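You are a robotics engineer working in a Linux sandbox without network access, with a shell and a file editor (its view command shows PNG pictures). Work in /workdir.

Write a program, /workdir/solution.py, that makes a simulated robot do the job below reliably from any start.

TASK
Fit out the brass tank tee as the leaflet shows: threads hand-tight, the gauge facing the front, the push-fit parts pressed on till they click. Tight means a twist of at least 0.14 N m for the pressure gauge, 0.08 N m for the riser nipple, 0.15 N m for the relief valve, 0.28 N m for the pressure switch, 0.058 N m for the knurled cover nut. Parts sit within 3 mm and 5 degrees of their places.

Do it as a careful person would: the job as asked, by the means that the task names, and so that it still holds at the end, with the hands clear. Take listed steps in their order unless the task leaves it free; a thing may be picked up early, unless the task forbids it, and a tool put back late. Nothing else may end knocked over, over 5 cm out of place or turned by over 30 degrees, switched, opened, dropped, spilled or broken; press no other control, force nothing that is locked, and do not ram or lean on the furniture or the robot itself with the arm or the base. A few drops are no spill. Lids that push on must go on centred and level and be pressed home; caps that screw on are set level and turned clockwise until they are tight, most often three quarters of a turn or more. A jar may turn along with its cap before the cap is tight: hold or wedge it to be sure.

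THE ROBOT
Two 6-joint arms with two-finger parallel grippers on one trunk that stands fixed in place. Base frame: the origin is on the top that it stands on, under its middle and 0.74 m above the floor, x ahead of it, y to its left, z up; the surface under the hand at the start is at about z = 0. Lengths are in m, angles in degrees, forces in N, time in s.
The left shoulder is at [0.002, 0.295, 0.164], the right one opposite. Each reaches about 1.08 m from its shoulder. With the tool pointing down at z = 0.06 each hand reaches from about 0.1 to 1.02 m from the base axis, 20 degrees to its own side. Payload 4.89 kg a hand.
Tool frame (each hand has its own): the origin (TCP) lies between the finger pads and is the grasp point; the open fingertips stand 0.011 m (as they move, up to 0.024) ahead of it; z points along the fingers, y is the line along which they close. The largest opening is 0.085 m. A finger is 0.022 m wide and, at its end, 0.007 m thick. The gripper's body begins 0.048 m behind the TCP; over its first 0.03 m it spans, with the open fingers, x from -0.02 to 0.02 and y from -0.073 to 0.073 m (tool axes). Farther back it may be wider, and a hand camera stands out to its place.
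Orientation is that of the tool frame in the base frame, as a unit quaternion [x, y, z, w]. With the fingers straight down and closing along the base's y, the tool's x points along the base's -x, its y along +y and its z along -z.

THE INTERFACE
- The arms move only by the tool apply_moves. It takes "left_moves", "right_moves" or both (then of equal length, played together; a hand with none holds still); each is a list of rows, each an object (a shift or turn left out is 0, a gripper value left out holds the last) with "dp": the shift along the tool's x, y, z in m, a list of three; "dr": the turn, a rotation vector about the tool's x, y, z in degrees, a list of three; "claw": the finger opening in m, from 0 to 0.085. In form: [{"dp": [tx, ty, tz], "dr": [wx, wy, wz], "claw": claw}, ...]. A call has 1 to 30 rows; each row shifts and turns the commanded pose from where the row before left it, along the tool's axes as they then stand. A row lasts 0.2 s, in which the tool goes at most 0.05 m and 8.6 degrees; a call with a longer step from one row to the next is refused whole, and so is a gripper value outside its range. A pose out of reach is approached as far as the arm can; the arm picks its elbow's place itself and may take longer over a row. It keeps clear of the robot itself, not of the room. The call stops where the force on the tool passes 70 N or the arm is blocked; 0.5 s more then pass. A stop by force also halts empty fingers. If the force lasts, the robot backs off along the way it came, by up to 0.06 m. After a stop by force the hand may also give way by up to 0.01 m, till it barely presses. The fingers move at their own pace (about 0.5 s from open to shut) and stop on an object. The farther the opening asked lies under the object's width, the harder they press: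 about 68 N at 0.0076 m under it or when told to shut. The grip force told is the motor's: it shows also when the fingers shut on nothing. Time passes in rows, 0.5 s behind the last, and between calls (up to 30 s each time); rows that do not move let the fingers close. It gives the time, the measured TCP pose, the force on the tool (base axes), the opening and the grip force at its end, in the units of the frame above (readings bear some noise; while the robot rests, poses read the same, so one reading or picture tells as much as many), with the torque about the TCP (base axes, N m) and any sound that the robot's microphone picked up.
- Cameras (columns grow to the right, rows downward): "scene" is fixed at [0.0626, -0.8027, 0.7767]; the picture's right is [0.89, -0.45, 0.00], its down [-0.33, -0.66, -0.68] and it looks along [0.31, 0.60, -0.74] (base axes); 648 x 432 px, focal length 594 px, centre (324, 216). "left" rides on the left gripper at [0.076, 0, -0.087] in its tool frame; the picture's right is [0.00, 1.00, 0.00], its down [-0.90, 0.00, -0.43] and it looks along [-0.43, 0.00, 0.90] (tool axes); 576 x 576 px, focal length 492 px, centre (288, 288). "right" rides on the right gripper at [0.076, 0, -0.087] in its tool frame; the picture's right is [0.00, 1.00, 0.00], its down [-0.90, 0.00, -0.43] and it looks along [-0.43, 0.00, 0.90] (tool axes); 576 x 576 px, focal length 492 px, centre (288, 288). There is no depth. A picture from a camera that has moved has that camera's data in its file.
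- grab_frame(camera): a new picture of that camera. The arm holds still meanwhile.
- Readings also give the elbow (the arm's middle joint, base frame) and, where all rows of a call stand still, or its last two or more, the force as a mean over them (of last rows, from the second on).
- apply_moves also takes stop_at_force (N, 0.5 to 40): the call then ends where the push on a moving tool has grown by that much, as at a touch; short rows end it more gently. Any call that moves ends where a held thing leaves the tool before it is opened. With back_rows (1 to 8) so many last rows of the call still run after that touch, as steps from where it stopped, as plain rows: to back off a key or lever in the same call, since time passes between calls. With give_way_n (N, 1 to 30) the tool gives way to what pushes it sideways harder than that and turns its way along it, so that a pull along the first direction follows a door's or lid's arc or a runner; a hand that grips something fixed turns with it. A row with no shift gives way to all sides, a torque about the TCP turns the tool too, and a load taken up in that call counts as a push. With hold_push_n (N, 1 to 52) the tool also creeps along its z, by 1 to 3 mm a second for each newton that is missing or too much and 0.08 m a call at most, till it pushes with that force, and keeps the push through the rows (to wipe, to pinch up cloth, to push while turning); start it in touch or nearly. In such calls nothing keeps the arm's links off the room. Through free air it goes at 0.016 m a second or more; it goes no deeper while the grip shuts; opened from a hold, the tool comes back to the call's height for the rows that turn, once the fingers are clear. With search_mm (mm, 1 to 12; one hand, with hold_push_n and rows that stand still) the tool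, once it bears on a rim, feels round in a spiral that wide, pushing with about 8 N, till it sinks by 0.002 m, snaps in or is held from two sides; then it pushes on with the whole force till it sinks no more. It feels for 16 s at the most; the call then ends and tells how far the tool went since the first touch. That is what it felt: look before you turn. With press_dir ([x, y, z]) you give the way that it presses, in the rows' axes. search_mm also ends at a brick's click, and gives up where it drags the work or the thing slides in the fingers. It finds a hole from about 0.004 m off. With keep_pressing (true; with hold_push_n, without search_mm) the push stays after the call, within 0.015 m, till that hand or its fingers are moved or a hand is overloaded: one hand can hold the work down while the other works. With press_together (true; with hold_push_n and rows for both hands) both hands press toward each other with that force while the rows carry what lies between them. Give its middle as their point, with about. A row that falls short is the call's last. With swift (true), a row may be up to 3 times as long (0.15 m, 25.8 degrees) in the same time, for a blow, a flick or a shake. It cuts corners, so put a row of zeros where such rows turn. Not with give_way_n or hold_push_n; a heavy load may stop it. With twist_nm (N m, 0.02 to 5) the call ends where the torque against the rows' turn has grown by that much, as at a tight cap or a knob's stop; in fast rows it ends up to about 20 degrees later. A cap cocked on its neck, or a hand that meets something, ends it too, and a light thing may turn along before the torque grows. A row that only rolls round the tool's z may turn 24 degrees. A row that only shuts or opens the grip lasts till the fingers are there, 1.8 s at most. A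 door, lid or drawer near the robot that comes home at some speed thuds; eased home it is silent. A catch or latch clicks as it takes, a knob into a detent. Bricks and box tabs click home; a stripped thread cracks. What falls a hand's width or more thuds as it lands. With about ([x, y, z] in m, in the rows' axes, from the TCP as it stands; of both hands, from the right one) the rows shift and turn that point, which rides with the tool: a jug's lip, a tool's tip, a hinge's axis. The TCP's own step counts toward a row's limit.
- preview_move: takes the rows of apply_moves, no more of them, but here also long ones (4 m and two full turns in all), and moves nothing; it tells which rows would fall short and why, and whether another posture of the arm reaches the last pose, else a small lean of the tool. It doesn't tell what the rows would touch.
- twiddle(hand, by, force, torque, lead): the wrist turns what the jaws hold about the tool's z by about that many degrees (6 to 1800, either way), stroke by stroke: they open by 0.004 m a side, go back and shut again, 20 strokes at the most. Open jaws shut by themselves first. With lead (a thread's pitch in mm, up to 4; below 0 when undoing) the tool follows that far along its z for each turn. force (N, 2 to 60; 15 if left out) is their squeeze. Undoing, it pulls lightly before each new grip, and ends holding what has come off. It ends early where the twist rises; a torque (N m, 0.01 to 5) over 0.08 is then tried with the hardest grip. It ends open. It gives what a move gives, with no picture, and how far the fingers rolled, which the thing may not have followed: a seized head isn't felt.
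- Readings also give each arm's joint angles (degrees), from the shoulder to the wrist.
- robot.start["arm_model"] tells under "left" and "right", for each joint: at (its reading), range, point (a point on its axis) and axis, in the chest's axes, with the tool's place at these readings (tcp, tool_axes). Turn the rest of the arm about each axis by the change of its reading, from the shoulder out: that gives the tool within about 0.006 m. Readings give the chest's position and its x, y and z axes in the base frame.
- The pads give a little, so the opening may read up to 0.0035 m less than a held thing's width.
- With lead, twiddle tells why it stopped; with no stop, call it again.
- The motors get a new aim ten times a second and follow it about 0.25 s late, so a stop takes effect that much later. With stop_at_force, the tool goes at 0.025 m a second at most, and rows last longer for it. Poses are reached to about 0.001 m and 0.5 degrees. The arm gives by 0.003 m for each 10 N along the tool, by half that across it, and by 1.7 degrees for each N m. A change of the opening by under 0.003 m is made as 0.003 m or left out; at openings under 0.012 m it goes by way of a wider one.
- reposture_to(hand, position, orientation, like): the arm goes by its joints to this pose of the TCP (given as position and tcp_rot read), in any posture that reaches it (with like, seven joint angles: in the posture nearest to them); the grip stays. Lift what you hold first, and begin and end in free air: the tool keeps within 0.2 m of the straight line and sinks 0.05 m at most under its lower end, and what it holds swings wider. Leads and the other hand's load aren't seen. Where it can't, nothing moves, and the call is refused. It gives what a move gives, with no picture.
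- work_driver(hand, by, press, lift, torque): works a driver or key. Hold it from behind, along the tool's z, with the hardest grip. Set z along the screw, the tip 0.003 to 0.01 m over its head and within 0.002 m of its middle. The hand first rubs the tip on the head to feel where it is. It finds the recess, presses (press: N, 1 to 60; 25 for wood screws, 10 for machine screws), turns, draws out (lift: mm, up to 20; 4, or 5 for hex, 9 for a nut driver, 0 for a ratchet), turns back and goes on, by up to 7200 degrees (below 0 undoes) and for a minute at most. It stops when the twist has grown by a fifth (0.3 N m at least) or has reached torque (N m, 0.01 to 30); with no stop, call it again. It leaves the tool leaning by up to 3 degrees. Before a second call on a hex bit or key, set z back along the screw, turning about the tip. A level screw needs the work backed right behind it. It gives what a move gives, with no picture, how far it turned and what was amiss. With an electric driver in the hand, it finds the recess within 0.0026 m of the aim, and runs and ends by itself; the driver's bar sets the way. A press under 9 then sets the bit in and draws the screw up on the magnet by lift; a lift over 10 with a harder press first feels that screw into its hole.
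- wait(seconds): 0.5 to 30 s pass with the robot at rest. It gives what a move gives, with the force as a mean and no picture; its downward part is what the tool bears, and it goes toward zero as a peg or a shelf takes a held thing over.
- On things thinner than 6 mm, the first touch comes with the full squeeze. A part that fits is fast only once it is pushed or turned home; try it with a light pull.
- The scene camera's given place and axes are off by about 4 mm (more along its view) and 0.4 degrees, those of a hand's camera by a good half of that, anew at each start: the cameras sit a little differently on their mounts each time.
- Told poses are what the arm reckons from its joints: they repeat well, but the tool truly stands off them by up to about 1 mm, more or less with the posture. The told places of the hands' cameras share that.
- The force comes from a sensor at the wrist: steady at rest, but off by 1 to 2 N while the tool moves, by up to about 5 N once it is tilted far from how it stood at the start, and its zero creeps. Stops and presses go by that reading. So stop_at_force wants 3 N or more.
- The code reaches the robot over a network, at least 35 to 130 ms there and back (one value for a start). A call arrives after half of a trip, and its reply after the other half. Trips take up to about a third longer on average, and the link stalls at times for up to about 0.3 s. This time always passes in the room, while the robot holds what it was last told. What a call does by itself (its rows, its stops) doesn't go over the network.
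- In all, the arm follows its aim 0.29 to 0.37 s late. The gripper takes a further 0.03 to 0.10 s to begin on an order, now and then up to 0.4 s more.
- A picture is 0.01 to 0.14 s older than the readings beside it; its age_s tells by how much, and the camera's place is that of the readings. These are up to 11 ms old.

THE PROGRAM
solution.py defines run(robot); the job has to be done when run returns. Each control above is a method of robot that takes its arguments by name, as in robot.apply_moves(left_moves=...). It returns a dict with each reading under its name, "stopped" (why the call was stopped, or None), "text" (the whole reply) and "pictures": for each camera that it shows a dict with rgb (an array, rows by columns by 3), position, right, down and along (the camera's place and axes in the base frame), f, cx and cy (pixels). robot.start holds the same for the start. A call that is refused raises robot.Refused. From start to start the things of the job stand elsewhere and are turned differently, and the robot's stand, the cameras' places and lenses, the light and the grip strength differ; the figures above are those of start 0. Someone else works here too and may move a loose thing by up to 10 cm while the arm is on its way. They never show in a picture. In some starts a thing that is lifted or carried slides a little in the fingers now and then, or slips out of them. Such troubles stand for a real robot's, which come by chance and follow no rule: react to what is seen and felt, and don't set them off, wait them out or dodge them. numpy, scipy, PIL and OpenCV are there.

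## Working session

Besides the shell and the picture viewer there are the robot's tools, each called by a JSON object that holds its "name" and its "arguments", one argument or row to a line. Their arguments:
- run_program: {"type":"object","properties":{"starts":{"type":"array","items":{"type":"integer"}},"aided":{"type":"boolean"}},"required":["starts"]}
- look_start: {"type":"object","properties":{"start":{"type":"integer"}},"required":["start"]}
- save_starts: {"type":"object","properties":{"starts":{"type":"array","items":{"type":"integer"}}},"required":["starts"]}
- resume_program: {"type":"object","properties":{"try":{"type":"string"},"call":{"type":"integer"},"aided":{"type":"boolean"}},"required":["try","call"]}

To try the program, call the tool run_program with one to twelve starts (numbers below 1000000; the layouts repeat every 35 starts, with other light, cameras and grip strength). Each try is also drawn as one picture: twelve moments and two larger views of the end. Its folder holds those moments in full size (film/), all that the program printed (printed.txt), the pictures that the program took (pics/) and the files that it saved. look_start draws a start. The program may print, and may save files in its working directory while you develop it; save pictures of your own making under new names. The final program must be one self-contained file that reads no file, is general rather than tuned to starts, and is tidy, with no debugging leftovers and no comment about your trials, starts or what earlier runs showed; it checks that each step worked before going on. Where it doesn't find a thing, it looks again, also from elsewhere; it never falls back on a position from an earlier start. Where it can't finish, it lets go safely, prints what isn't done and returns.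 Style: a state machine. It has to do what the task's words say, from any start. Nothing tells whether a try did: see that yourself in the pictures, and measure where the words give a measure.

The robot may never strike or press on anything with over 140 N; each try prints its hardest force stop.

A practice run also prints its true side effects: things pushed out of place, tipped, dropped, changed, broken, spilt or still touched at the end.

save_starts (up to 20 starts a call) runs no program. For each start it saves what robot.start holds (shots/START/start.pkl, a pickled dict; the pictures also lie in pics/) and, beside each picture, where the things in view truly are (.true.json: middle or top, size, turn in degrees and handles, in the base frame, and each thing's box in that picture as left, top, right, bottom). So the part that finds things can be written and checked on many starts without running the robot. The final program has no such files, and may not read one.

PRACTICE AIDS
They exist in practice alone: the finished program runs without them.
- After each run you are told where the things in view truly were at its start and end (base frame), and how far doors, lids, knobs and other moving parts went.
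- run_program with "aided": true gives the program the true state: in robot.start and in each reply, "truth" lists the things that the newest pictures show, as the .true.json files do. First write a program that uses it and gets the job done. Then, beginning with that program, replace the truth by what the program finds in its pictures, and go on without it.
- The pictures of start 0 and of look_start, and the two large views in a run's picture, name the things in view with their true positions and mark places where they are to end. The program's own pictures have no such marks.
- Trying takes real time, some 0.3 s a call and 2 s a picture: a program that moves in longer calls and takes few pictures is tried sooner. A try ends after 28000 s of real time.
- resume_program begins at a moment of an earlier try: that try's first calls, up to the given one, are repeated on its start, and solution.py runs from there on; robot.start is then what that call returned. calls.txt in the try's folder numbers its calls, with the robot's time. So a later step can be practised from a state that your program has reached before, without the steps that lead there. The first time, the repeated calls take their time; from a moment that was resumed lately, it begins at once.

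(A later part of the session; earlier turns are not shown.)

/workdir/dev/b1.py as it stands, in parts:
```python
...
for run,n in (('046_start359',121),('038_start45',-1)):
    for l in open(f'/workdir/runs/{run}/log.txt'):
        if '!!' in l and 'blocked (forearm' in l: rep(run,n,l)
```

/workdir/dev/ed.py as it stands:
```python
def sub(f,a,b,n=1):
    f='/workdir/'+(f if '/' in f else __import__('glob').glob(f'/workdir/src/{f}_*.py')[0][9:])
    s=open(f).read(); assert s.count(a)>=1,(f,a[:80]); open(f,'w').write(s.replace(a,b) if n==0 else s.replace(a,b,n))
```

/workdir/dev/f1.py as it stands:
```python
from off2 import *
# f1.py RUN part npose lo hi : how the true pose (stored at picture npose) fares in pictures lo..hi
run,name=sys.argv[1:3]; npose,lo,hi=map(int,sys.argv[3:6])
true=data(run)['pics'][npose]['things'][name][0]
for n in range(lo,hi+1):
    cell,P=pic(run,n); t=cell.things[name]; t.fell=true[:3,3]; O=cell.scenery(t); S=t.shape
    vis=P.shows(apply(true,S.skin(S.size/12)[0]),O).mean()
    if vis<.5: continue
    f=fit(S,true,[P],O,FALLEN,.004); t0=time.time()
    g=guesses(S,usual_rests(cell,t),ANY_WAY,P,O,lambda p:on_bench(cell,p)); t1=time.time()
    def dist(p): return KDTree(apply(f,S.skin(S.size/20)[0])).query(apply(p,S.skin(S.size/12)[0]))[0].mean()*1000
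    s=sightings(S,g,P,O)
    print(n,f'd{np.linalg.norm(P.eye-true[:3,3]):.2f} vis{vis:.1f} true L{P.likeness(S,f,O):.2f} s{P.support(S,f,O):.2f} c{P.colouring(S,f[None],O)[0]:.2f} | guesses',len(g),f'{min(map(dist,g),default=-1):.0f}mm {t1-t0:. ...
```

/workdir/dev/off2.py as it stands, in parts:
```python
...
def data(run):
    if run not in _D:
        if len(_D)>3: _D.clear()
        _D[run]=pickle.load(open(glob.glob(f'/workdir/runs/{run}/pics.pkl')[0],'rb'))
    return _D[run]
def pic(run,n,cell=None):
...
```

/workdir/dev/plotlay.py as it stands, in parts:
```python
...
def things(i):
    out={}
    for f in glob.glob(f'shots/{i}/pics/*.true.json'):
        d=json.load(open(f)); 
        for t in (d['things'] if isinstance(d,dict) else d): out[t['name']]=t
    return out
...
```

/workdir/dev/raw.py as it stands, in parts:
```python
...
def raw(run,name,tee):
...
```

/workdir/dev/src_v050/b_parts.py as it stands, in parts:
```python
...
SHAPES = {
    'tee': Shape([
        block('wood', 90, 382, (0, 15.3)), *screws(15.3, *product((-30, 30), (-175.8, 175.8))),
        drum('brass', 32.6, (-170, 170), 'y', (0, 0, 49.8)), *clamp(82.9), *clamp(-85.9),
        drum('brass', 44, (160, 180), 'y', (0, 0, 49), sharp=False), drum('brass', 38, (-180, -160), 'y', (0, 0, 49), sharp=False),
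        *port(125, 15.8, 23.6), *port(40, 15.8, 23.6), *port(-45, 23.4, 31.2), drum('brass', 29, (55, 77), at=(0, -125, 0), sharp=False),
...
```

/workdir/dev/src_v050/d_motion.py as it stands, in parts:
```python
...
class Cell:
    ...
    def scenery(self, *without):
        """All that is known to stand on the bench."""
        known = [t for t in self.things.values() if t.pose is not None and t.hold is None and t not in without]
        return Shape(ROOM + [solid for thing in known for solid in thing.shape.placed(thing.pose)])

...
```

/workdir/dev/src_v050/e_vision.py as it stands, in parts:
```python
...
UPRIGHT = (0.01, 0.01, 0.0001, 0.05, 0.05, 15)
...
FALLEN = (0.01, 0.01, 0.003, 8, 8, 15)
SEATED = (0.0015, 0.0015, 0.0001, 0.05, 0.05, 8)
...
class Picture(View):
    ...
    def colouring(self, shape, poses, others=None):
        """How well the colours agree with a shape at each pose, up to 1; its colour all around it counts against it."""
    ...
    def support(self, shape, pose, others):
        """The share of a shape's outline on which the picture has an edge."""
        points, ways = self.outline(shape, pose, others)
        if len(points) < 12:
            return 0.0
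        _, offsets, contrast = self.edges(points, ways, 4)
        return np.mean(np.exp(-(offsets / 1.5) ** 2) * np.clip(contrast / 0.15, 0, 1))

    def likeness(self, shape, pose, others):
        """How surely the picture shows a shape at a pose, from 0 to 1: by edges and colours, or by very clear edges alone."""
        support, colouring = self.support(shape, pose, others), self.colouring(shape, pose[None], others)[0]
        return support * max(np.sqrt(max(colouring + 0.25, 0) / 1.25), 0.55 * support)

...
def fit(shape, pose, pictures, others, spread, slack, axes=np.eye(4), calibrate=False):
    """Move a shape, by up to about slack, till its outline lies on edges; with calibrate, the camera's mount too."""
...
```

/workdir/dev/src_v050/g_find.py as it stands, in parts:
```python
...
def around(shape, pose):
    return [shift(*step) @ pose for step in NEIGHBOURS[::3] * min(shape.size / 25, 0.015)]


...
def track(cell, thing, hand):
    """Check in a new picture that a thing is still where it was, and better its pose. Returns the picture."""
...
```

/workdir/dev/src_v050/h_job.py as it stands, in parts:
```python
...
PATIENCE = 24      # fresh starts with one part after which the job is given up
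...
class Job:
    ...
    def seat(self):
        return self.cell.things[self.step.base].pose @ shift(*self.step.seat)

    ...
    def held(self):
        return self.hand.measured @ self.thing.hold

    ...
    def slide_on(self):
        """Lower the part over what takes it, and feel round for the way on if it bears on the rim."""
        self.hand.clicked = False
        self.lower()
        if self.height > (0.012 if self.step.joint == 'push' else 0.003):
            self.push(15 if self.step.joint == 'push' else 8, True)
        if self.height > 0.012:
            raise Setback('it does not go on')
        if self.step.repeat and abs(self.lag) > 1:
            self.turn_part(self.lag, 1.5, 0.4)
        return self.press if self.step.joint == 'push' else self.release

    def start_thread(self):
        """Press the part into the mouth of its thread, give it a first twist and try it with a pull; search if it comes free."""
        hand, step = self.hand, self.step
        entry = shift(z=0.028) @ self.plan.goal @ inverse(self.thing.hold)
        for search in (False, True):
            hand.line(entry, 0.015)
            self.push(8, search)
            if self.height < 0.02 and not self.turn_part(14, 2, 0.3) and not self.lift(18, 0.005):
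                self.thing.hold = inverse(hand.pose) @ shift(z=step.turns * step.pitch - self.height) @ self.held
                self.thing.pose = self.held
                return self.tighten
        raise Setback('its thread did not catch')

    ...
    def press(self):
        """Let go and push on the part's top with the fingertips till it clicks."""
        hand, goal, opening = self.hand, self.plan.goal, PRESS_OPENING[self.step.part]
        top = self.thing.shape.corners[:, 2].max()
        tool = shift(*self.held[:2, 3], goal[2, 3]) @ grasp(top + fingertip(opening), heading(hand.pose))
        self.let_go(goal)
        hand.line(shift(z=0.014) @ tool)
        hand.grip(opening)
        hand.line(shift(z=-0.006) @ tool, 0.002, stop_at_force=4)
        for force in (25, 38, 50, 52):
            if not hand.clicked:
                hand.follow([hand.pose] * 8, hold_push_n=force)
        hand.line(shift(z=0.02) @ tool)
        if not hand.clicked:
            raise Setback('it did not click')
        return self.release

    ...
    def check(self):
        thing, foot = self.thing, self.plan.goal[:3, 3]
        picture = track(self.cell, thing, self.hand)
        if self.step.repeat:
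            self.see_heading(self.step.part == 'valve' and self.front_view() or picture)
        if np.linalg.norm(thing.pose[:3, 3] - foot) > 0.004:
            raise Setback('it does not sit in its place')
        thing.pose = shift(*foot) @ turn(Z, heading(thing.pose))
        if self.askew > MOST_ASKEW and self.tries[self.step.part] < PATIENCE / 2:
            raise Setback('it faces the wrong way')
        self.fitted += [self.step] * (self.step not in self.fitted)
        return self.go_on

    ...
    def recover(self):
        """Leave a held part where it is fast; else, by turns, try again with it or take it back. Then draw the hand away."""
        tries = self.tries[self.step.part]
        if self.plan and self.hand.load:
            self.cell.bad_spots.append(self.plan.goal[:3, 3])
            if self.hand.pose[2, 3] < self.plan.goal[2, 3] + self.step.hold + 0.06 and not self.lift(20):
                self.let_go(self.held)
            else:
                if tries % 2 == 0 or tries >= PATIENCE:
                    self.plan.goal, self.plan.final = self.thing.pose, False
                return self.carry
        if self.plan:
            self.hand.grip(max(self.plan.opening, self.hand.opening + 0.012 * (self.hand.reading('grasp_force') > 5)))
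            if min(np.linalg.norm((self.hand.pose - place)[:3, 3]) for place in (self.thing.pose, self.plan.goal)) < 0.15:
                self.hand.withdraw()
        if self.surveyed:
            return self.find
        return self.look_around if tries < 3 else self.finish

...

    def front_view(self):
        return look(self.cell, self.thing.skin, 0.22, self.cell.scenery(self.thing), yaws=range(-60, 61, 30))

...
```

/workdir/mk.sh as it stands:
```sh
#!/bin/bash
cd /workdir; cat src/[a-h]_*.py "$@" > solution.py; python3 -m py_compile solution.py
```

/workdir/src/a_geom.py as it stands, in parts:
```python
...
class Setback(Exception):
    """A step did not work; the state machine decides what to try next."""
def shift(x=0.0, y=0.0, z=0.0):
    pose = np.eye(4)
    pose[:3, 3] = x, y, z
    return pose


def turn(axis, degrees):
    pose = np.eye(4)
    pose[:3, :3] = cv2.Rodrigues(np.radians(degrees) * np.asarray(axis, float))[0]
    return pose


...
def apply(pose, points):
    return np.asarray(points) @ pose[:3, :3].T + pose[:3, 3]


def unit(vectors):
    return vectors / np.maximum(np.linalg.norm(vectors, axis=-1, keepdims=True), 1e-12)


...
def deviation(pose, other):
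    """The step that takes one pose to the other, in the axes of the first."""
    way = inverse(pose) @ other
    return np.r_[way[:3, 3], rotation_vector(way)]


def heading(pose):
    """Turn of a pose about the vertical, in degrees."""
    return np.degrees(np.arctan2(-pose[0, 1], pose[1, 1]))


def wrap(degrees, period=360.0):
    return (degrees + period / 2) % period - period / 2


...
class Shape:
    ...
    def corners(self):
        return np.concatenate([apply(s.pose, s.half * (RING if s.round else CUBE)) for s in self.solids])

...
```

View /workdir/viz/m.png

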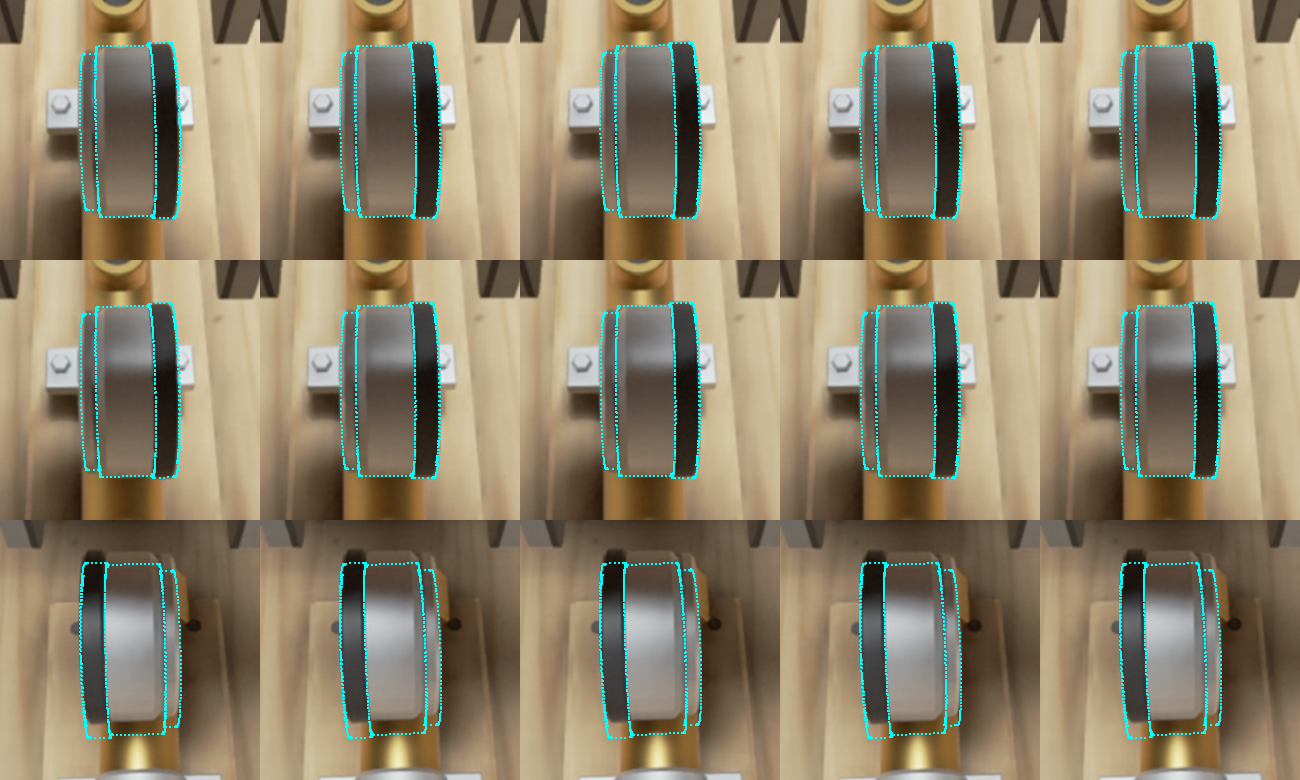

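```bash
cd /workdir/dev; cat > t1.py <<'E'
from raw import *
cell,P=raw('050_start1031','146_left',shift(.3165,-.15)); t=cell.things['gauge']; seat=shift(.3165,-.025,.072); O=cell.scenery(t); S=t.shape
for st in around(S,seat):
    f=fit(S,st,[P],O,UPRIGHT,.002); d=np.linalg.norm(apply(f-seat,S.middle)); L,s=P.likeness(S,f,O),P.support(S,f,O)
    print((deviation(seat,f)*[1e3,1e3,1e3,1,1,1]).round(1),f'L{L:.2f} s{s:.2f} c{P.colouring(S,f[None],O)[0]:.2f} key{L+.5*s-15*d:.2f}')
for yaw in range(-180,181,10):
    f=fit(S,seat@turn(Z,yaw),[P],O,SEATED,.003); L,s=P.likeness(S,f,O),P.support(S,f,O)
    if s>.4: print(yaw,(deviation(seat,f)*[1e3,1e3,1e3,1,1,1]).round(1),f'L{L:.2f} s{s:.2f}')
E
python3 t1.py; ls ../runs/050_start1031/pics | grep png | sed -n 26,32p; grep -n grab ../runs/050_start1031/calls.txt | sed -n 22,32p; cat ../runs/050_start1031/printed.txt
```

```text
[ 0.4  0.4  0.   0.  -0.  -0.3] L0.24 s0.66 c-0.24 key0.56
[ 0.4 -3.2  0.  -0.   0.   0.9] L0.18 s0.57 c-0.42 key0.42
[ 0.4  3.8  0.   0.   0.  -1.2] L0.27 s0.70 c-0.35 key0.55
[-3.8  0.2 -0.   0.   0.  -2.5] L0.05 s0.30 c-0.59 key0.14
[-3.  -5.   0.   0.  -0.   3.4] L0.03 s0.25 c-0.60 key0.07
[-3.6  3.9 -0.   0.   0.  -1.1] L0.03 s0.24 c-0.59 key0.07
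[ 3.6  0.3 -0.  -0.  -0.  -0.3] L0.06 s0.34 c-0.24 key0.18
[ 3.4 -5.  -0.  -0.  -0.  -1.2] L0.07 s0.27 c-0.17 key0.11
[ 4.2  3.6 -0.  -0.  -0.  -1.9] L0.10 s0.28 c-0.10 key0.15
0 [ 0.4  0.3  0.  -0.  -0.  -0.3] L0.24 s0.66
146_left.png
151_left.png
154_left.png
169_left.png
172_left.png
174_left.png
184_left.png
59:59 163.4 s grab_frame
118:118 299.6 s grab_frame
123:123 311.4 s grab_frame
125:125 317.2 s grab_frame
139:139 336.5 s grab_frame
142:142 346.6 s grab_frame
144:144 351.3 s grab_frame
153:153 367.4 s grab_frame
197:197 474.7 s grab_frame
205:205 496.7 s grab_frame
207:207 501.6 s grab_frame
pressure gauge: it does not sit in its place
ball valve: the valve slipped out of the fingers
All parts are fitted.
```

```bash
cd /workdir/dev; cat > p51.py <<'E'
from ed import sub
sub('h','''        thing, foot = self.thing, self.plan.goal[:3, 3]
        picture = track(self.cell, thing, self.hand)
''','''        """See that the part sits in its place and faces the right way."""
        thing, foot, others = self.thing, self.plan.goal[:3, 3], self.cell.scenery(self.thing)
        picture = track(self.cell, thing, self.hand)
        seated = fit(thing.shape, self.plan.goal, [picture], others, SEATED, 0.003)
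        if picture.support(thing.shape, seated, others) > 0.88 * picture.support(thing.shape, thing.pose, others):
            thing.pose = seated
''')
sub('h',"raise Setback('it does not go on')","raise self.refusal('it does not go on')")
sub('h',"raise Setback('its thread did not catch')","raise self.refusal('its thread did not catch')")
sub('h',"raise Setback('it did not click')","raise self.refusal('it did not click')")
sub('h',"if tries % 2 == 0 or tries >= PATIENCE:","if tries % 2 == 0 or tries >= PATIENCE or self.held[2, 2] < -0.9:")
sub('h','''    def front_view(self):''','''    def refusal(self, why):
        """The setback for a part that won't go on. If it has fallen and its ends look alike, it is taken to be upside down."""
        thing = self.thing
        if thing.fell is not None and thing.shape.plain:
            over = shift(z=thing.shape.corners[:, 2].max()) @ turn(X, 180)
            thing.pose, thing.hold = thing.pose @ over, None if thing.hold is None else thing.hold @ over
        return Setback(why)

    def front_view(self):''')
E
python3 p51.py; cd ..; ./mk.sh; cd dev; (python3 f1.py 049_start432 switch 229 135 175 > /tmp/a.txt &  python3 f1.py 049_start422 switch 153 60 152 > /tmp/b.txt; wait); cat /tmp/a.txt; echo; cat /tmp/b.txt
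```

```text
135 d0.23 vis1.0 true L0.47 s0.61 c0.50 | guesses 6 4mm 1s | ['0.47/3', '0.45/3', '0.23/8']
136 d0.21 vis1.0 true L0.49 s0.62 c0.54 | guesses 14 4mm 1s | ['0.42/4', '0.38/4', '0.26/103']
137 d0.21 vis1.0 true L0.27 s0.64 c-0.02 | guesses 13 114mm 1s | ['0.33/242', '0.26/243', '0.26/224']
139 d0.47 vis1.0 true L0.48 s0.72 c0.30 | guesses 14 3mm 1s | ['0.47/3', '0.45/3', '0.23/91']
140 d0.21 vis1.0 true L0.39 s0.55 c0.38 | guesses 14 3mm 1s | ['0.38/3', '0.34/3', '0.07/66']
141 d0.21 vis1.0 true L0.29 s0.62 c0.03 | guesses 12 119mm 1s | ['0.41/244', '0.41/243', '0.27/225']
143 d0.29 vis1.0 true L0.29 s0.63 c0.02 | guesses 8 106mm 1s | ['0.04/132', '0.04/106', '0.03/120']
145 d0.29 vis1.0 true L0.30 s0.62 c0.04 | guesses 8 11mm 0s | ['0.14/15', '0.13/28', '0.12/28']
146 d0.40 vis1.0 true L0.60 s0.66 c0.77 | guesses 14 4mm 2s | ['0.62/4', '0.61/4', '0.21/259']
147 d0.20 vis1.0 true L0.23 s0.65 c-0.41 | guesses 14 218mm 1s | ['0.33/258', '0.30/262', '0.28/253']
149 d0.27 vis1.0 true L0.23 s0.65 c-0.20 | guesses 6 129mm 1s | ['0.06/134', '0.04/130', '0.02/128']
153 d0.20 vis0.7 true L0.16 s0.54 c-0.23 | guesses 6 7mm 1s | ['0.18/10', '0.15/11', '0.10/8']
154 d0.46 vis1.0 true L0.49 s0.76 c0.27 | guesses 14 4mm 1s | ['0.48/3', '0.47/3', '0.31/323']
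157 d0.25 vis0.7 true L0.45 s0.72 c0.23 | guesses 14 10mm 1s | ['0.25/13', '0.21/8', '0.18/63']
158 d0.44 vis1.0 true L0.55 s0.79 c0.35 | guesses 14 7mm 2s | ['0.37/18', '0.32/18', '0.28/15']
159 d0.22 vis1.0 true L0.44 s0.60 c0.41 | guesses 14 3mm 1s | ['0.44/3', '0.43/3', '0.29/11']
160 d0.21 vis1.0 true L0.48 s0.60 c0.55 | guesses 14 4mm 1s | ['0.42/4', '0.38/4', '0.24/103']
161 d0.21 vis1.0 true L0.27 s0.62 c-0.01 | guesses 12 117mm 1s | ['0.46/242', '0.42/242', '0.31/247']
163 d0.21 vis1.0 true L0.39 s0.64 c0.20 | guesses 14 4mm 1s | ['0.39/4', '0.35/66', '0.27/87']
164 d0.29 vis1.0 true L0.22 s0.63 c-0.19 | guesses 10 99mm 1s | ['0.23/101', '0.06/147', '0.05/145']
167 d0.62 vis0.8 true L0.45 s0.74 c0.21 | guesses 12 4mm 1s | ['0.42/4', '0.41/3', '0.17/23']

63 d0.35 vis0.9 true L0.01 s0.13 c-0.97 | guesses 10 161mm 1s | ['0.22/256', '0.19/246', '0.11/282']
64 d0.36 vis0.7 true L0.01 s0.14 c-0.91 | guesses 6 259mm 1s | []
68 d0.52 vis1.0 true L0.45 s0.78 c0.16 | guesses 13 3mm 1s | ['0.67/3', '0.44/3', '0.29/20']
69 d0.20 vis1.0 true L0.44 s0.63 c0.35 | guesses 6 3mm 1s | ['0.45/3', '0.44/3', '0.13/13']
70 d0.22 vis1.0 true L0.58 s0.65 c0.75 | guesses 10 5mm 1s | ['0.50/5', '0.49/5', '0.44/12']
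71 d0.20 vis1.0 true L0.45 s0.57 c0.53 | guesses 8 4mm 1s | ['0.44/3', '0.42/3', '0.15/8']
72 d0.22 vis1.0 true L0.50 s0.60 c0.63 | guesses 6 3mm 1s | ['0.52/3', '0.50/3', '0.17/9']
73 d0.20 vis1.0 true L0.20 s0.60 c-0.23 | guesses 14 3mm 1s | ['0.22/3', '0.20/3', '0.14/186']
74 d0.21 vis1.0 true L0.24 s0.66 c-0.30 | guesses 8 4mm 1s | ['0.23/3', '0.06/181', '0.06/262']
75 d0.21 vis1.0 true L0.48 s0.56 c0.66 | guesses 6 3mm 1s | ['0.47/3', '0.45/3', '0.20/8']
76 d0.20 vis1.0 true L0.30 s0.62 c0.03 | guesses 8 6mm 1s | ['0.29/3', '0.20/3', '0.05/290']
77 d0.21 vis1.0 true L0.48 s0.55 c0.70 | guesses 6 4mm 1s | ['0.48/3', '0.47/3', '0.16/8']
78 d0.23 vis1.0 true L0.55 s0.61 c0.74 | guesses 6 3mm 1s | ['0.54/9', '0.53/3', '0.53/3']
81 d0.88 vis1.0 true L0.56 s0.76 c0.43 | guesses 14 4mm 1s | ['0.60/4', '0.55/4', '0.23/393']
82 d0.21 vis1.0 true L0.48 s0.57 c0.65 | guesses 6 3mm 1s | ['0.48/3', '0.46/3', '0.22/7']
83 d0.20 vis1.0 true L0.21 s0.61 c-0.19 | guesses 12 3mm 1s | ['0.30/3', '0.24/3', '0.16/156']
84 d0.19 vis1.0 true L0.29 s0.73 c-0.30 | guesses 6 3mm 1s | ['0.32/3', '0.29/3', '0.09/17']
85 d0.20 vis1.0 true L0.32 s0.76 c-0.43 | guesses 0 -1mm 1s | []
89 d0.46 vis1.0 true L0.32 s0.71 c0.01 | guesses 14 4mm 2s | ['0.38/3', '0.32/4', '0.20/198']
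90 d0.56 vis0.9 true L0.38 s0.69 c0.13 | guesses 14 4mm 1s | ['0.33/3', '0.22/10', '0.20/226']
92 d0.67 vis1.0 true L0.56 s0.69 c0.58 | guesses 14 4mm 2s | ['0.53/3', '0.50/3', '0.35/601']
97 d0.61 vis1.0 true L0.57 s0.70 c0.56 | guesses 14 3mm 2s | ['0.55/3', '0.54/3', '0.34/554']
109 d0.64 vis1.0 true L0.57 s0.69 c0.61 | guesses 14 3mm 2s | ['0.53/3', '0.40/11', '0.30/527']
112 d0.46 vis1.0 true L0.40 s0.75 c0.11 | guesses 14 5mm 2s | ['0.41/3', '0.41/3', '0.18/213']
114 d0.43 vis1.0 true L0.63 s0.70 c0.76 | guesses 14 3mm 2s | ['0.63/3', '0.62/3', '0.20/13']
115 d0.71 vis1.0 true L0.50 s0.70 c0.37 | guesses 14 4mm 1s | ['0.52/3', '0.36/12', '0.29/516']
119 d0.41 vis1.0 true L0.62 s0.69 c0.74 | guesses 10 3mm 2s | ['0.62/3', '0.61/3', '0.22/12']
121 d0.70 vis1.0 true L0.56 s0.68 c0.58 | guesses 14 4mm 1s | ['0.54/3', '0.37/12', '0.32/515']
127 d0.46 vis1.0 true L0.51 s0.70 c0.41 | guesses 8 4mm 1s | ['0.54/3', '0.49/3', '0.36/144']
129 d0.49 vis1.0 true L0.68 s0.76 c0.73 | guesses 8 3mm 1s | ['0.68/3', '0.68/3', '0.27/18']
130 d0.21 vis1.0 true L0.41 s0.61 c0.33 | guesses 6 3mm 1s | ['0.45/3', '0.40/3', '0.17/11']
131 d0.22 vis1.0 true L0.54 s0.60 c0.75 | guesses 8 4mm 1s | ['0.51/5', '0.51/5', '0.43/12']
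132 d0.21 vis1.0 true L0.47 s0.61 c0.51 | guesses 6 4mm 1s | ['0.48/3', '0.47/3', '0.21/11']
133 d0.19 vis1.0 true L0.25 s0.67 c-0.48 | guesses 12 19mm 1s | ['0.07/18', '0.07/19', '0.05/149']
134 d0.19 vis1.0 true L0.24 s0.66 c-0.51 | guesses 12 19mm 1s | ['0.09/279', '0.07/23', '0.07/181']
139 d0.51 vis1.0 true L0.63 s0.73 c0.68 | guesses 14 5mm 1s | ['0.63/3', '0.62/3', '0.40/250']
143 d0.21 vis1.0 true L0.32 s0.72 c0.00 | guesses 6 3mm 1s | ['0.32/3', '0.31/3', '0.09/23']
144 d0.49 vis1.0 true L0.49 s0.76 c0.26 | guesses 14 3mm 2s | ['0.49/3', '0.47/3', '0.18/225']
145 d0.89 vis0.9 true L0.26 s0.68 c-0.07 | guesses 14 14mm 1s | ['0.29/20', '0.28/19', '0.23/23']
146 d0.50 vis1.0 true L0.48 s0.79 c0.23 | guesses 12 3mm 1s | ['0.49/3', '0.47/3', '0.16/246']
148 d0.70 vis1.0 true L0.52 s0.66 c0.50 | guesses 14 4mm 1s | ['0.52/3', '0.50/3', '0.34/10']
150 d0.23 vis1.0 true L0.41 s0.50 c0.59 | guesses 12 4mm 1s | ['0.44/4', '0.42/4', '0.14/8']
151 d0.23 vis1.0 true L0.58 s0.64 c0.80 | guesses 14 3mm 1s | ['0.72/9', '0.64/9', '0.61/3']
152 d0.20 vis1.0 true L0.44 s0.66 c0.31 | guesses 6 3mm 1s | ['0.44/3', '0.42/3', '0.08/12']
```

```bash
cd /workdir/dev; grep -c "    agreed" ../runs/04[4-9]*/log.txt | grep -v ":0" | tr '\n' ' ' | sed 's#../runs/##g; s#/log.txt##g'; echo; cat > f2.py <<'E'
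"""Support of the best sighting near given places, true and false, in the close looks of searches for fallen parts."""
from off2 import *
import re
for run in sys.argv[1:]:
    L=open(f'/workdir/runs/{run}/log.txt').read().split('\n'); D=data(run)['pics']
    for i,l in enumerate(L):
        g=re.match(r'    agreed (\[[\d, ]+\]) \[\'([\d.]+) \[([^\]]+)\] y([-\d.]+) up\[([^\]]+)\]',l)
        if not g or len(eval(g[1]))<2: continue
        ns=eval(g[1]); cell,P=pic(run,ns[-1]); name=P.meta['state'][1]; t=cell.things[name]; S=t.shape; O=cell.scenery(t)
        Ps=[pic(run,n)[1] for n in ns[:-1]]+[P]; up=unit(np.array(g[5].split(),float)); pos=np.array(g[3].split(),float)/1000
        tip=turn(Y,-np.degrees(np.arccos(np.clip(up[2],-1,1))))@turn(Z,-np.degrees(np.arctan2(up[1],up[0])))
        c=[shift(*pos)@turn(Z,a)@tip for a in np.arange(0,360,1.)]; c=sorted(c,key=lambda p:abs(wrap(heading(p)-float(g[4]))))[:4]
        f=max((fit(S,p,Ps,O,FALLEN,.003) for p in c[::3]),key=lambda p:sum(q.support(S,p,O) for q in Ps))
        k=P.meta['known'].get(name); mid=apply(f,S.corners); mid=(mid.min(0)+mid.max(0))/2; d=np.linalg.norm(mid-k['centre']) if k else 9
        print(run[-3:],name,ns[-1],len(ns),'T' if d<.012 else 'F',f'{d*1000:.0f}',g[2],'s',' '.join(f'{q.support(S,f,O):.2f}' for q in Ps),flush=True)
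E
(python3 f2.py 049_start420 049_start422 049_start427 > /tmp/a.txt 2>&1 & python3 f2.py 049_start432 049_start439 049_start445 > /tmp/b.txt 2>&1; wait); cat /tmp/a.txt /tmp/b.txt | wc -l;  cat /tmp/a.txt /tmp/b.txt | grep -v " T " | head -70
```

```text
049_start420:45 049_start422:49 049_start427:8 049_start432:65 049_start439:26 049_start445:123 
186
420 relief 105 2 F 16 0.51 s 0.37 0.41
420 cover 142 2 F 56 0.79 s 0.31 0.35
420 cover 143 3 F 53 0.73 s 0.28 0.22 0.32
422 switch 70 2 F 13 0.41 s 0.63 0.57
422 switch 71 3 F 13 0.37 s 0.60 0.45 0.53
422 switch 72 3 F 12 0.41 s 0.58 0.56 0.55
422 switch 73 3 F 12 0.37 s 0.57 0.54 0.51
422 switch 77 3 F 13 0.37 s 0.55 0.55 0.48
422 switch 78 3 F 14 0.40 s 0.59 0.50 0.49
422 switch 132 3 F 13 0.35 s 0.52 0.51 0.50
422 switch 151 2 F 13 0.47 s 0.52 0.63
422 switch 152 3 F 13 0.45 s 0.45 0.62 0.61
432 relief 53 2 F 13 0.52 s 0.27 0.24
432 switch 86 2 F 20 0.40 s 0.61 0.54
432 switch 97 2 F 19 0.43 s 0.53 0.53
432 switch 98 3 F 19 0.39 s 0.50 0.54 0.57
432 switch 117 2 F 19 0.45 s 0.48 0.53
432 switch 118 3 F 19 0.41 s 0.53 0.46 0.62
432 switch 125 2 F 20 0.32 s 0.69 0.53
432 switch 126 3 F 19 0.38 s 0.61 0.47 0.53
432 switch 127 3 F 19 0.45 s 0.52 0.60 0.53
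432 switch 133 2 F 15 0.41 s 0.55 0.48
432 switch 134 3 F 15 0.42 s 0.58 0.48 0.66
432 switch 217 2 F 13 0.42 s 0.57 0.52
432 switch 226 3 F 13 0.41 s 0.54 0.46 0.52
432 switch 228 3 F 13 0.44 s 0.47 0.64 0.59
432 switch 288 2 F 14 0.35 s 0.50 0.50
432 switch 289 3 F 15 0.34 s 0.45 0.55 0.48
432 switch 290 3 F 14 0.35 s 0.47 0.41 0.55
432 switch 327 2 F 15 0.48 s 0.49 0.56
432 switch 328 3 F 14 0.43 s 0.44 0.53 0.54
432 switch 330 2 F 12 0.34 s 0.51 0.52
432 switch 335 2 F 13 0.33 s 0.48 0.56
432 switch 336 3 F 12 0.37 s 0.47 0.56 0.49
439 switch 175 2 F 545 0.17 s 0.13 0.39
445 gauge 37 2 F 587 0.29 s 0.30 0.64
445 gauge 57 2 F 587 0.26 s 0.32 0.62
445 gauge 64 2 F 589 0.28 s 0.48 0.31
445 gauge 120 2 F 588 0.27 s 0.34 0.63
445 gauge 121 3 F 588 0.27 s 0.34 0.57 0.54
445 relief 227 2 F 23 0.56 s 0.22 0.19
445 relief 232 2 F 55 0.51 s 0.16 0.06
445 relief 233 3 F 46 0.55 s 0.13 0.05 0.10
445 relief 237 3 F 74 0.50 s 0.42 0.21 0.18
445 relief 240 2 F 74 0.53 s 0.29 0.16
445 relief 246 3 F 69 0.50 s 0.23 0.23 0.00
445 relief 250 3 F 14 0.49 s 0.23 0.35 0.26
445 relief 253 2 F 14 0.44 s 0.21 0.34
445 relief 273 2 F 74 0.52 s 0.29 0.13
445 relief 274 3 F 55 0.56 s 0.28 0.00 0.00
445 relief 282 2 F 57 0.55 s 0.00 0.26
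445 relief 285 2 F 70 0.54 s 0.15 0.10
445 relief 293 2 F 66 0.53 s 0.15 0.10
445 relief 294 3 F 68 0.56 s 0.16 0.09 0.10
445 relief 298 3 F 57 0.52 s 0.12 0.07 0.09
445 relief 312 3 F 14 0.56 s 0.17 0.21 0.25
445 relief 315 2 F 62 0.52 s 0.12 0.13
445 relief 316 3 F 55 0.56 s 0.15 0.05 0.10
445 relief 320 3 F 63 0.55 s 0.15 0.11 0.10
445 relief 324 3 F 42 0.52 s 0.27 0.33 0.00
445 relief 328 3 F 16 0.52 s 0.26 0.35 0.27
445 relief 339 3 F 35 0.55 s 0.12 0.11 0.11
445 relief 341 2 F 43 0.51 s 0.13 0.07
```

```bash
cd /workdir/dev; cat > f3.py <<'E'
from off2 import *
import re,collections
R=collections.defaultdict(list)
for f in sorted(glob.glob('/workdir/runs/0[34]*/log.txt')):
    run=f.split('/')[3]; L=open(f).read().split('\n')
    if not any(l.startswith('    agreed') for l in L) or not glob.glob(f'/workdir/runs/{run}/pics.pkl'): continue
    D=data(run)['pics']
    for l in L:
        g=re.match(r'    agreed (\[[\d, ]+\]) \[\'([\d.]+) \[([^\]]+)\] y([-\d.]+) up\[([^\]]+)\]',l)
        if not g or len(eval(g[1]))<3: continue
        p=D[eval(g[1])[-1]]; name=p['state'][1]; k=p['known'].get(name)
        if not k: continue
        d=np.linalg.norm(np.array(g[3].split(),float)/1000-k['centre']); R[name,'T' if d<.015+.55*SHAPES[name].corners[:,2].max() else 'F'].append(float(g[2]))
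for k in sorted(R): print(k,len(R[k]),np.percentile(R[k],(0,10,25,50,100)).round(2) if k[1]=='T' else sorted(R[k])[-12:])
E
python3 f3.py; python3 off2.py 300 4 049_start439 74::f 75::f 76::f 78::f 80::f 84::f 90::f 99::f; grep -n "DROP\|located\|NOT FOUND" ../runs/049_start439/log.txt | cut -c1-170 | tail -8
```

```text
('cap', 'T') 5 [0.55 0.57 0.59 0.59 0.65]
('cover', 'T') 3 [0.73 0.74 0.76 0.78 0.81]
('gauge', 'F') 4 [0.18, 0.24, 0.27, 0.27]
('gauge', 'T') 20 [0.1  0.13 0.15 0.31 0.62]
('nipple', 'T') 18 [0.54 0.59 0.67 0.75 0.8 ]
('nut', 'T') 3 [0.61 0.62 0.63 0.65 0.73]
('pipe', 'T') 3 [0.59 0.63 0.69 0.79 0.86]
('relief', 'T') 33 [0.35 0.41 0.5  0.53 0.57]
('switch', 'T') 26 [0.33 0.35 0.37 0.4  0.47]
('valve', 'T') 4 [0.58 0.59 0.6  0.6  0.65]
146:  located nipple 50 [345.7 140.3   6.6] y-0.3 up[0. 0. 1.] true [0.346, 0.14, 0.057] y0 t0 z0.006
201:DROP relief [415.2  -8.7 235.1] y-0.0 up[-0.  0. -1.]
212:  located relief 61 [418.3  55.5  20.9] y81.0 up[1.   0.02 0.01] true [0.413, 0.019, 0.018] y81 t90 z0.0
282:DROP switch [ 310.4 -424.4  157.2] y-75.0 up[-0. -0. -1.]
322:  NOT FOUND switch False [ 296.6 -441.3   20. ] y-0.2 up[0. 0. 1.] true [0.3, -0.367, 0.048] y102 t93 z-0.002
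373:  NOT FOUND switch False [ 296.6 -441.3   20. ] y-0.2 up[0. 0. 1.] true [0.3, -0.367, 0.048] y102 t93 z-0.002
423:  NOT FOUND switch False [ 296.6 -441.3   20. ] y-0.2 up[0. 0. 1.] true [0.3, -0.367, 0.048] y102 t93 z-0.002
468:  NOT FOUND switch False [ 296.6 -441.3   20. ] y-0.2 up[0. 0. 1.] true [0.3, -0.367, 0.048] y102 t93 z-0.002
```

View /workdir/viz/m.png

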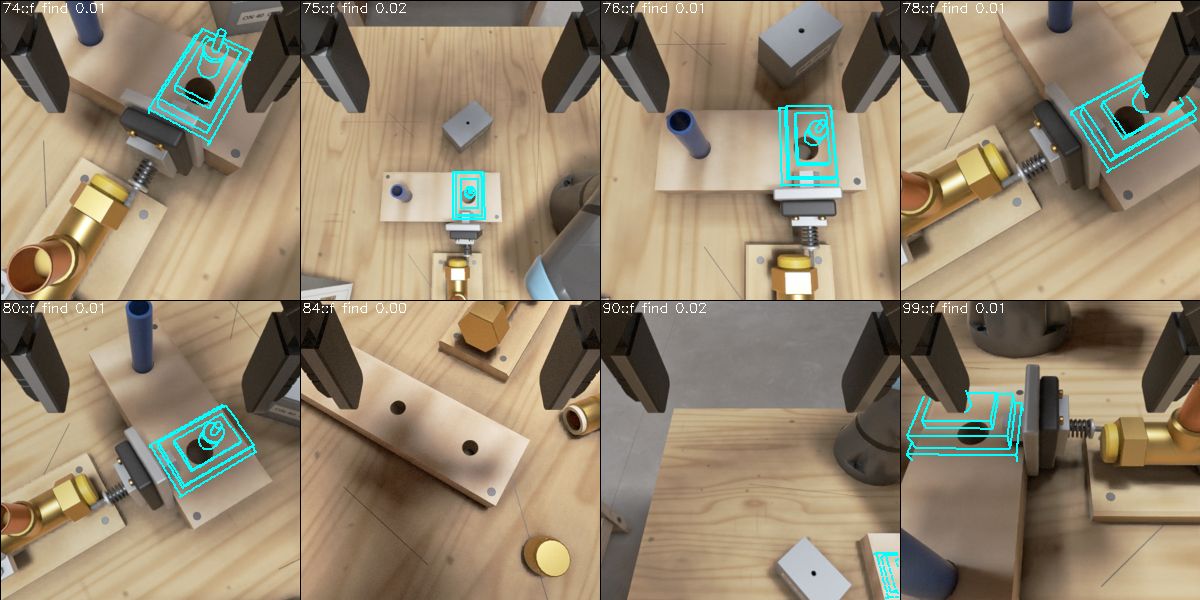

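```bash
cd /workdir/dev; grep -n "DROP\|located\|NOT FOUND\|SETBACK" ../runs/049_start445/log.txt | cut -c1-150 | sed -n 9,26p; grep "    agreed" ../runs/049_start445/log.txt | head -22 | cut -c1-100; for r in ../runs/04[4-9]*; do grep -H "DROP gauge" $r/log.txt | cut -c9-22; done | tr '\n' ' '
```

```text
38:DROP gauge [278.7 220.2 177.4] y-90.1 up[-0.  0. -1.]
39:SETBACK carry the gauge slipped out of the fingers w0.0 true [0.328, 0.35, 0.012] y69 t90 z0.0
123:  NOT FOUND gauge False [266.5 240.1  29. ] y-0.1 up[ 0. -0.  1.] true [0.328, 0.35, 0.012] y69 t90 z0.0
124:SETBACK find it was not found None true [0.328, 0.35, 0.012] y69 t90 z0.0
188:  located gauge 164 [341.2 385.8  10.9] y69.0 up[1.   0.02 0.02] true [0.328, 0.35, 0.012] y69 t90 z0.0
238:DROP nipple [346.6 241.4 279.9] y-0.1 up[ 0. -0. -1.]
239:SETBACK carry the nipple slipped out of the fingers w0.0 true [0.269, 0.232, 0.045] y3 t90 z0.036
250:  located nipple 179 [320.1 235.2  45.7] y-178.2 up[-0.38  0.92 -0.01] true [0.269, 0.232, 0.045] y3 t90 z0.036
261:  located nipple 183 [339.1 482.2   6.9] y176.0 up[-0.38  0.92 -0.  ] true [0.289, 0.485, 0.007] y-3 t90 z-0.002
280:SETBACK carry the nipple slipped out of the fingers w0.0 true [0.581, 0.407, 0.008] y34 t92 z-0.002
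289:  located nipple 192 [535.7 384.5   6.6] y25.8 up[-0.38  0.92 -0.  ] true [0.581, 0.407, 0.007] y27 t90 z-0.001
319:SETBACK carry the nipple slipped out of the fingers w0.0 true [0.582, 0.223, 0.051] y-43 t179 z0.0
329:  located nipple 206 [582.3 221.8 100.8] y173.6 up[ 0. -0. -1.] true [0.582, 0.222, 0.051] y-43 t180 z0.0
422:DROP relief [419.  104.3 206.9] y-59.8 up[ 0.  0. -1.]
423:SETBACK carry the relief slipped out of the fingers w0.0 true [0.51, 0.142, 0.014] y-104 t90 z0.0
433:  located relief 228 [504.1 105.   14.3] y-136.1 up[ 0.01 -1.   -0.01] true [0.51, 0.142, 0.014] y-104 t90 z0.0
448:  located relief 233 [523.3 125.1  13.9] y24.0 up[-0. -1.  0.] true [0.53, 0.161, 0.014] y81 t90 z0.0
459:  located relief 237 [523.4 125.   13.8] y120.4 up[-0. -1. -0.] true [0.53, 0.161, 0.014] y81 t90 z0.0
    agreed [24] ['0.61 [341.  386.1  12.7] y69.2 up[ 1.    0.03 -0.01]', '0.52 [341.6 386.3  11.2] y
    agreed [24, 25] ['0.52 [341.3 385.8  11.4] y69.2 up[1.   0.01 0.01]', '0.48 [342.  385.4   9.9] 
    agreed [28] ['0.59 [341.3 385.8  11.1] y68.4 up[1.   0.04 0.03]', '0.45 [341.6 385.3   9.3] y67.
    agreed [28, 29] ['0.52 [341.3 385.7  10.8] y69.0 up[1.   0.01 0.02]', '0.49 [338.  386.9  10.9] 
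    agreed [36] ['0.38 [ 494.7 -188.4    6.8] y-85.8 up[-0.62  0.68  0.4 ]', '0.23 [ 485.5 -185.4   
    agreed [36, 37] ['0.29 [ 501.6 -189.8    1.7] y-83.8 up[-0.42  0.78  0.47]', '0.29 [ 503.7 -186.
    agreed [42] ['0.42 [ 477.4 -179.     5.6] y-64.1 up[-0.49  0.75  0.43]', '0.40 [ 479.4 -173.8   
    agreed [50] ['0.59 [342.4 384.9  13.5] y70.7 up[1.   0.03 0.01]', '0.16 [330.9 381.7   2.1] y-10
    agreed [56] ['0.34 [ 505.7 -176.6    6. ] y-85.4 up[-0.64  0.64  0.41]', '0.30 [ 509.6 -167.6   
    agreed [56, 57] ['0.26 [ 504.6 -187.1    0.9] y-83.6 up[-0.42  0.77  0.47]', '0.25 [ 502.5 -189.
    agreed [63] ['0.42 [ 498.6 -189.1    7.6] y-88.3 up[-0.66  0.64  0.39]', '0.39 [ 500.5 -186.1   
    agreed [63, 64] ['0.28 [ 500.5 -185.1    6.4] y-89.1 up[-0.66  0.64  0.39]', '0.27 [ 499.2 -186.
    agreed [115] ['0.41 [ 281.5 -356.9   37.8] y-180.0 up[-0.08  0.    1.  ]', '0.37 [ 280.3 -370.8 
    agreed [119] ['0.41 [ 498.2 -182.7    6.3] y-83.3 up[-0.59  0.69  0.41]', '0.33 [ 484.7 -166.9  
    agreed [119, 120] ['0.27 [ 502.4 -189.5    4. ] y-82.3 up[-0.43  0.77  0.48]', '0.27 [ 504.4 -18
    agreed [119, 120, 121] ['0.27 [ 504.7 -189.2    6.3] y-87.1 up[-0.42  0.8   0.43]', '0.26 [ 502.
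    agreed [131] ['0.29 [ 268.6 -378.7  101.3] y9.0 up[-0.22  0.56 -0.8 ]', '0.27 [ 268.2 -372.9  10
    agreed [141] ['0.61 [341.1 386.2  12.3] y69.1 up[1.   0.04 0.  ]', '0.47 [342.1 385.4   7. ] y67
    agreed [141, 142] ['0.54 [341.3 385.9  11. ] y69.2 up[1.   0.02 0.01]', '0.49 [341.7 385.7   9.7
    agreed [155] ['0.37 [ 328.2 -314.7   43.9] y-0.5 up[-0.    0.89  0.46]', '0.36 [ 328.2 -312.7   
    agreed [157] ['0.28 [ 314.8 -316.7   44.4] y-53.8 up[-0.58  0.7   0.42]', '0.27 [ 317.8 -365.7  
    agreed [162] ['0.59 [342.5 385.8  14.2] y69.2 up[ 1.   -0.03 -0.02]', '0.47 [341.7 384.8  13.3] 
049_start420/l 049_start422/l 049_start427/l 049_start432/l 049_start439/l 049_start445/l 
```

```bash
cd /workdir/dev; for r in ../runs/0[34]*; do [ -f $r/log.txt ] && awk -v r=${r##*/} '/^find /{p=$2} /^    agreed \[[0-9]+, [0-9]+, [0-9]+\]/{ if(p=="gauge") print r, $0}' $r/log.txt; done | cut -c1-120; for n in 26 30; do :; done; python3 - <<'E'
from off2 import *
run='049_start445'; true=data(run)['pics'][166]['things']['gauge'][0]
for n in (24,25,26,28,29,30,50,51,141,142,143,162,163,164):
    cell,P=pic(run,n); t=cell.things['gauge']; O=cell.scenery(t); S=t.shape; f=fit(S,true,[P],O,FALLEN,.004)
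    print(n,f'L{P.likeness(S,f,O):.2f} s{P.support(S,f,O):.2f} c{P.colouring(S,f[None],O)[0]:.2f}',end=' | ')
E
```

```text
038_start45     agreed [34, 35, 36] ['0.58 [ 83.5 -56.3   8.5] y-65.5 up[ 0.   -0.94  0.34]', '0.57 [ 85.8 -55.3   2.8] 
038_start50     agreed [72, 73, 74] ['0.15 [   4.9 -231.1    4.4] y63.9 up[-0.59 -0.68  0.44]', '0.12 [   4.1 -230.8    
038_start50     agreed [73, 74, 75] ['0.18 [   4.2 -229.    10.6] y77.5 up[-0.69 -0.7   0.19]', '0.18 [  10.9 -221.8    
038_start50     agreed [92, 93, 94] ['0.10 [  11.5 -220.4    8.6] y-9.3 up[ 0.23 -0.91  0.36]', '0.09 [  -0.6 -219.     
038_start50     agreed [93, 94, 95] ['0.13 [   2.2 -222.3    6.9] y168.0 up[0.   0.91 0.42]', '0.12 [  -1.3 -218.5    5.
038_start50     agreed [109, 110, 111] ['0.16 [   7.9 -225.7    4.6] y-171.4 up[-0.05  0.9   0.43]', '0.15 [   4.2 -229.
038_start50     agreed [163, 164, 165] ['0.18 [ 62.6 394.2  63.9] y103.2 up[ 1.    0.07 -0.05]', '0.18 [109.1 395.   48.
038_start50     agreed [308, 309, 310] ['0.24 [ 28.5 414.7  42.6] y-177.0 up[-0.23 -0.88  0.42]', '0.23 [ 35.2 410.2  42
038_start50     agreed [316, 317, 318] ['0.27 [ 566.3 -283.6    4.1] y-62.2 up[-0.48  0.76  0.44]', '0.27 [ 570.  -270.8
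038_start50     agreed [328, 329, 330] ['0.11 [   7.4 -226.7    5.9] y-160.6 up[0.01 0.91 0.41]', '0.10 [   8.  -226.1  
038_start50     agreed [329, 330, 331] ['0.14 [   5.7 -228.5    8.7] y-156.2 up[0.05 0.93 0.37]', '0.12 [   8.7 -225.7  
038_start50     agreed [332, 333, 334] ['0.15 [  10.2 -227.9    8.8] y-23.1 up[ 0.31 -0.88  0.37]', '0.14 [   4.3 -229.4
038_start50     agreed [333, 334, 335] ['0.16 [   4.5 -229.5    8.9] y-4.5 up[ 0.04 -0.94  0.34]', '0.09 [   1.2 -228.  
038_start50     agreed [334, 335, 336] ['0.13 [   3.9 -229.1    8.8] y-13.4 up[ 0.08 -0.94  0.33]', '0.11 [   0.6 -227.2
049_start420     agreed [25, 26, 27] ['0.46 [103.1  74.8  11.2] y-162.8 up[ 1.   -0.02  0.02]', '0.46 [103.9  75.2  13. 
049_start420     agreed [35, 36, 37] ['0.56 [122.3 101.   -0.6] y-156.0 up[0. 0. 1.]', '0.17 [ 88.  135.8   1.8] y-156.2
049_start422     agreed [34, 35, 36] ['0.44 [233.  164.5  37.9] y-0.5 up[-0.    0.01  1.  ]', '0.15 [227.1 161.6  36.5] 
049_start427     agreed [30, 31, 32] ['0.51 [265.4 241.1  28.7] y0.1 up[-0.  0.  1.]', '0.39 [265.8 243.9  25.8] y0.2 up
049_start432     agreed [29, 30, 31] ['0.57 [390.1   8.9  15.8] y-70.9 up[ 0.89 -0.44  0.14]', '0.54 [390.2   8.6  15.7]
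049_start439     agreed [23, 24, 25] ['0.50 [ 181.  -130.5   11.8] y-175.7 up[1.   0.07 0.06]', '0.50 [ 180.8 -130.5   1
049_start439     agreed [30, 31, 32] ['0.44 [ 566.5 -598.1   14.1] y-81.0 up[ 1.   -0.01 -0.02]', '0.44 [ 568.1 -597.8  
049_start439     agreed [39, 40, 41] ['0.62 [ 566.3 -605.8    0.5] y90.1 up[ 0.01 -0.01  1.  ]', '0.62 [ 568.1 -605.8   
049_start445     agreed [119, 120, 121] ['0.27 [ 504.7 -189.2    6.3] y-87.1 up[-0.42  0.8   0.43]', '0.26 [ 502.9 -189.
049_start445     agreed [162, 163, 164] ['0.54 [341.2 385.8  10.9] y69.0 up[1.   0.02 0.02]', '0.51 [341.2 385.6  10.7] 
24 L0.64 s0.70 c0.79 | 25 L0.45 s0.65 c0.36 | 26 L0.23 s0.63 c-0.09 | 28 L0.62 s0.68 c0.79 | 29 L0.47 s0.64 c0.42 | 30 L0.24 s0.66 c-0.11 | 50 L0.66 s0.70 c0.86 | 51 L0.24 s0.66 c-0.16 | 141 L0.63 s0.70 c0.77 | 142 L0.43 s0.65 c0.30 | 143 L0.20 s0.60 c-0.31 | 162 L0.60 s0.66 c0.77 | 163 L0.46 s0.64 c0.39 | 164 L0.61 s0.70 c0.71 | 
```

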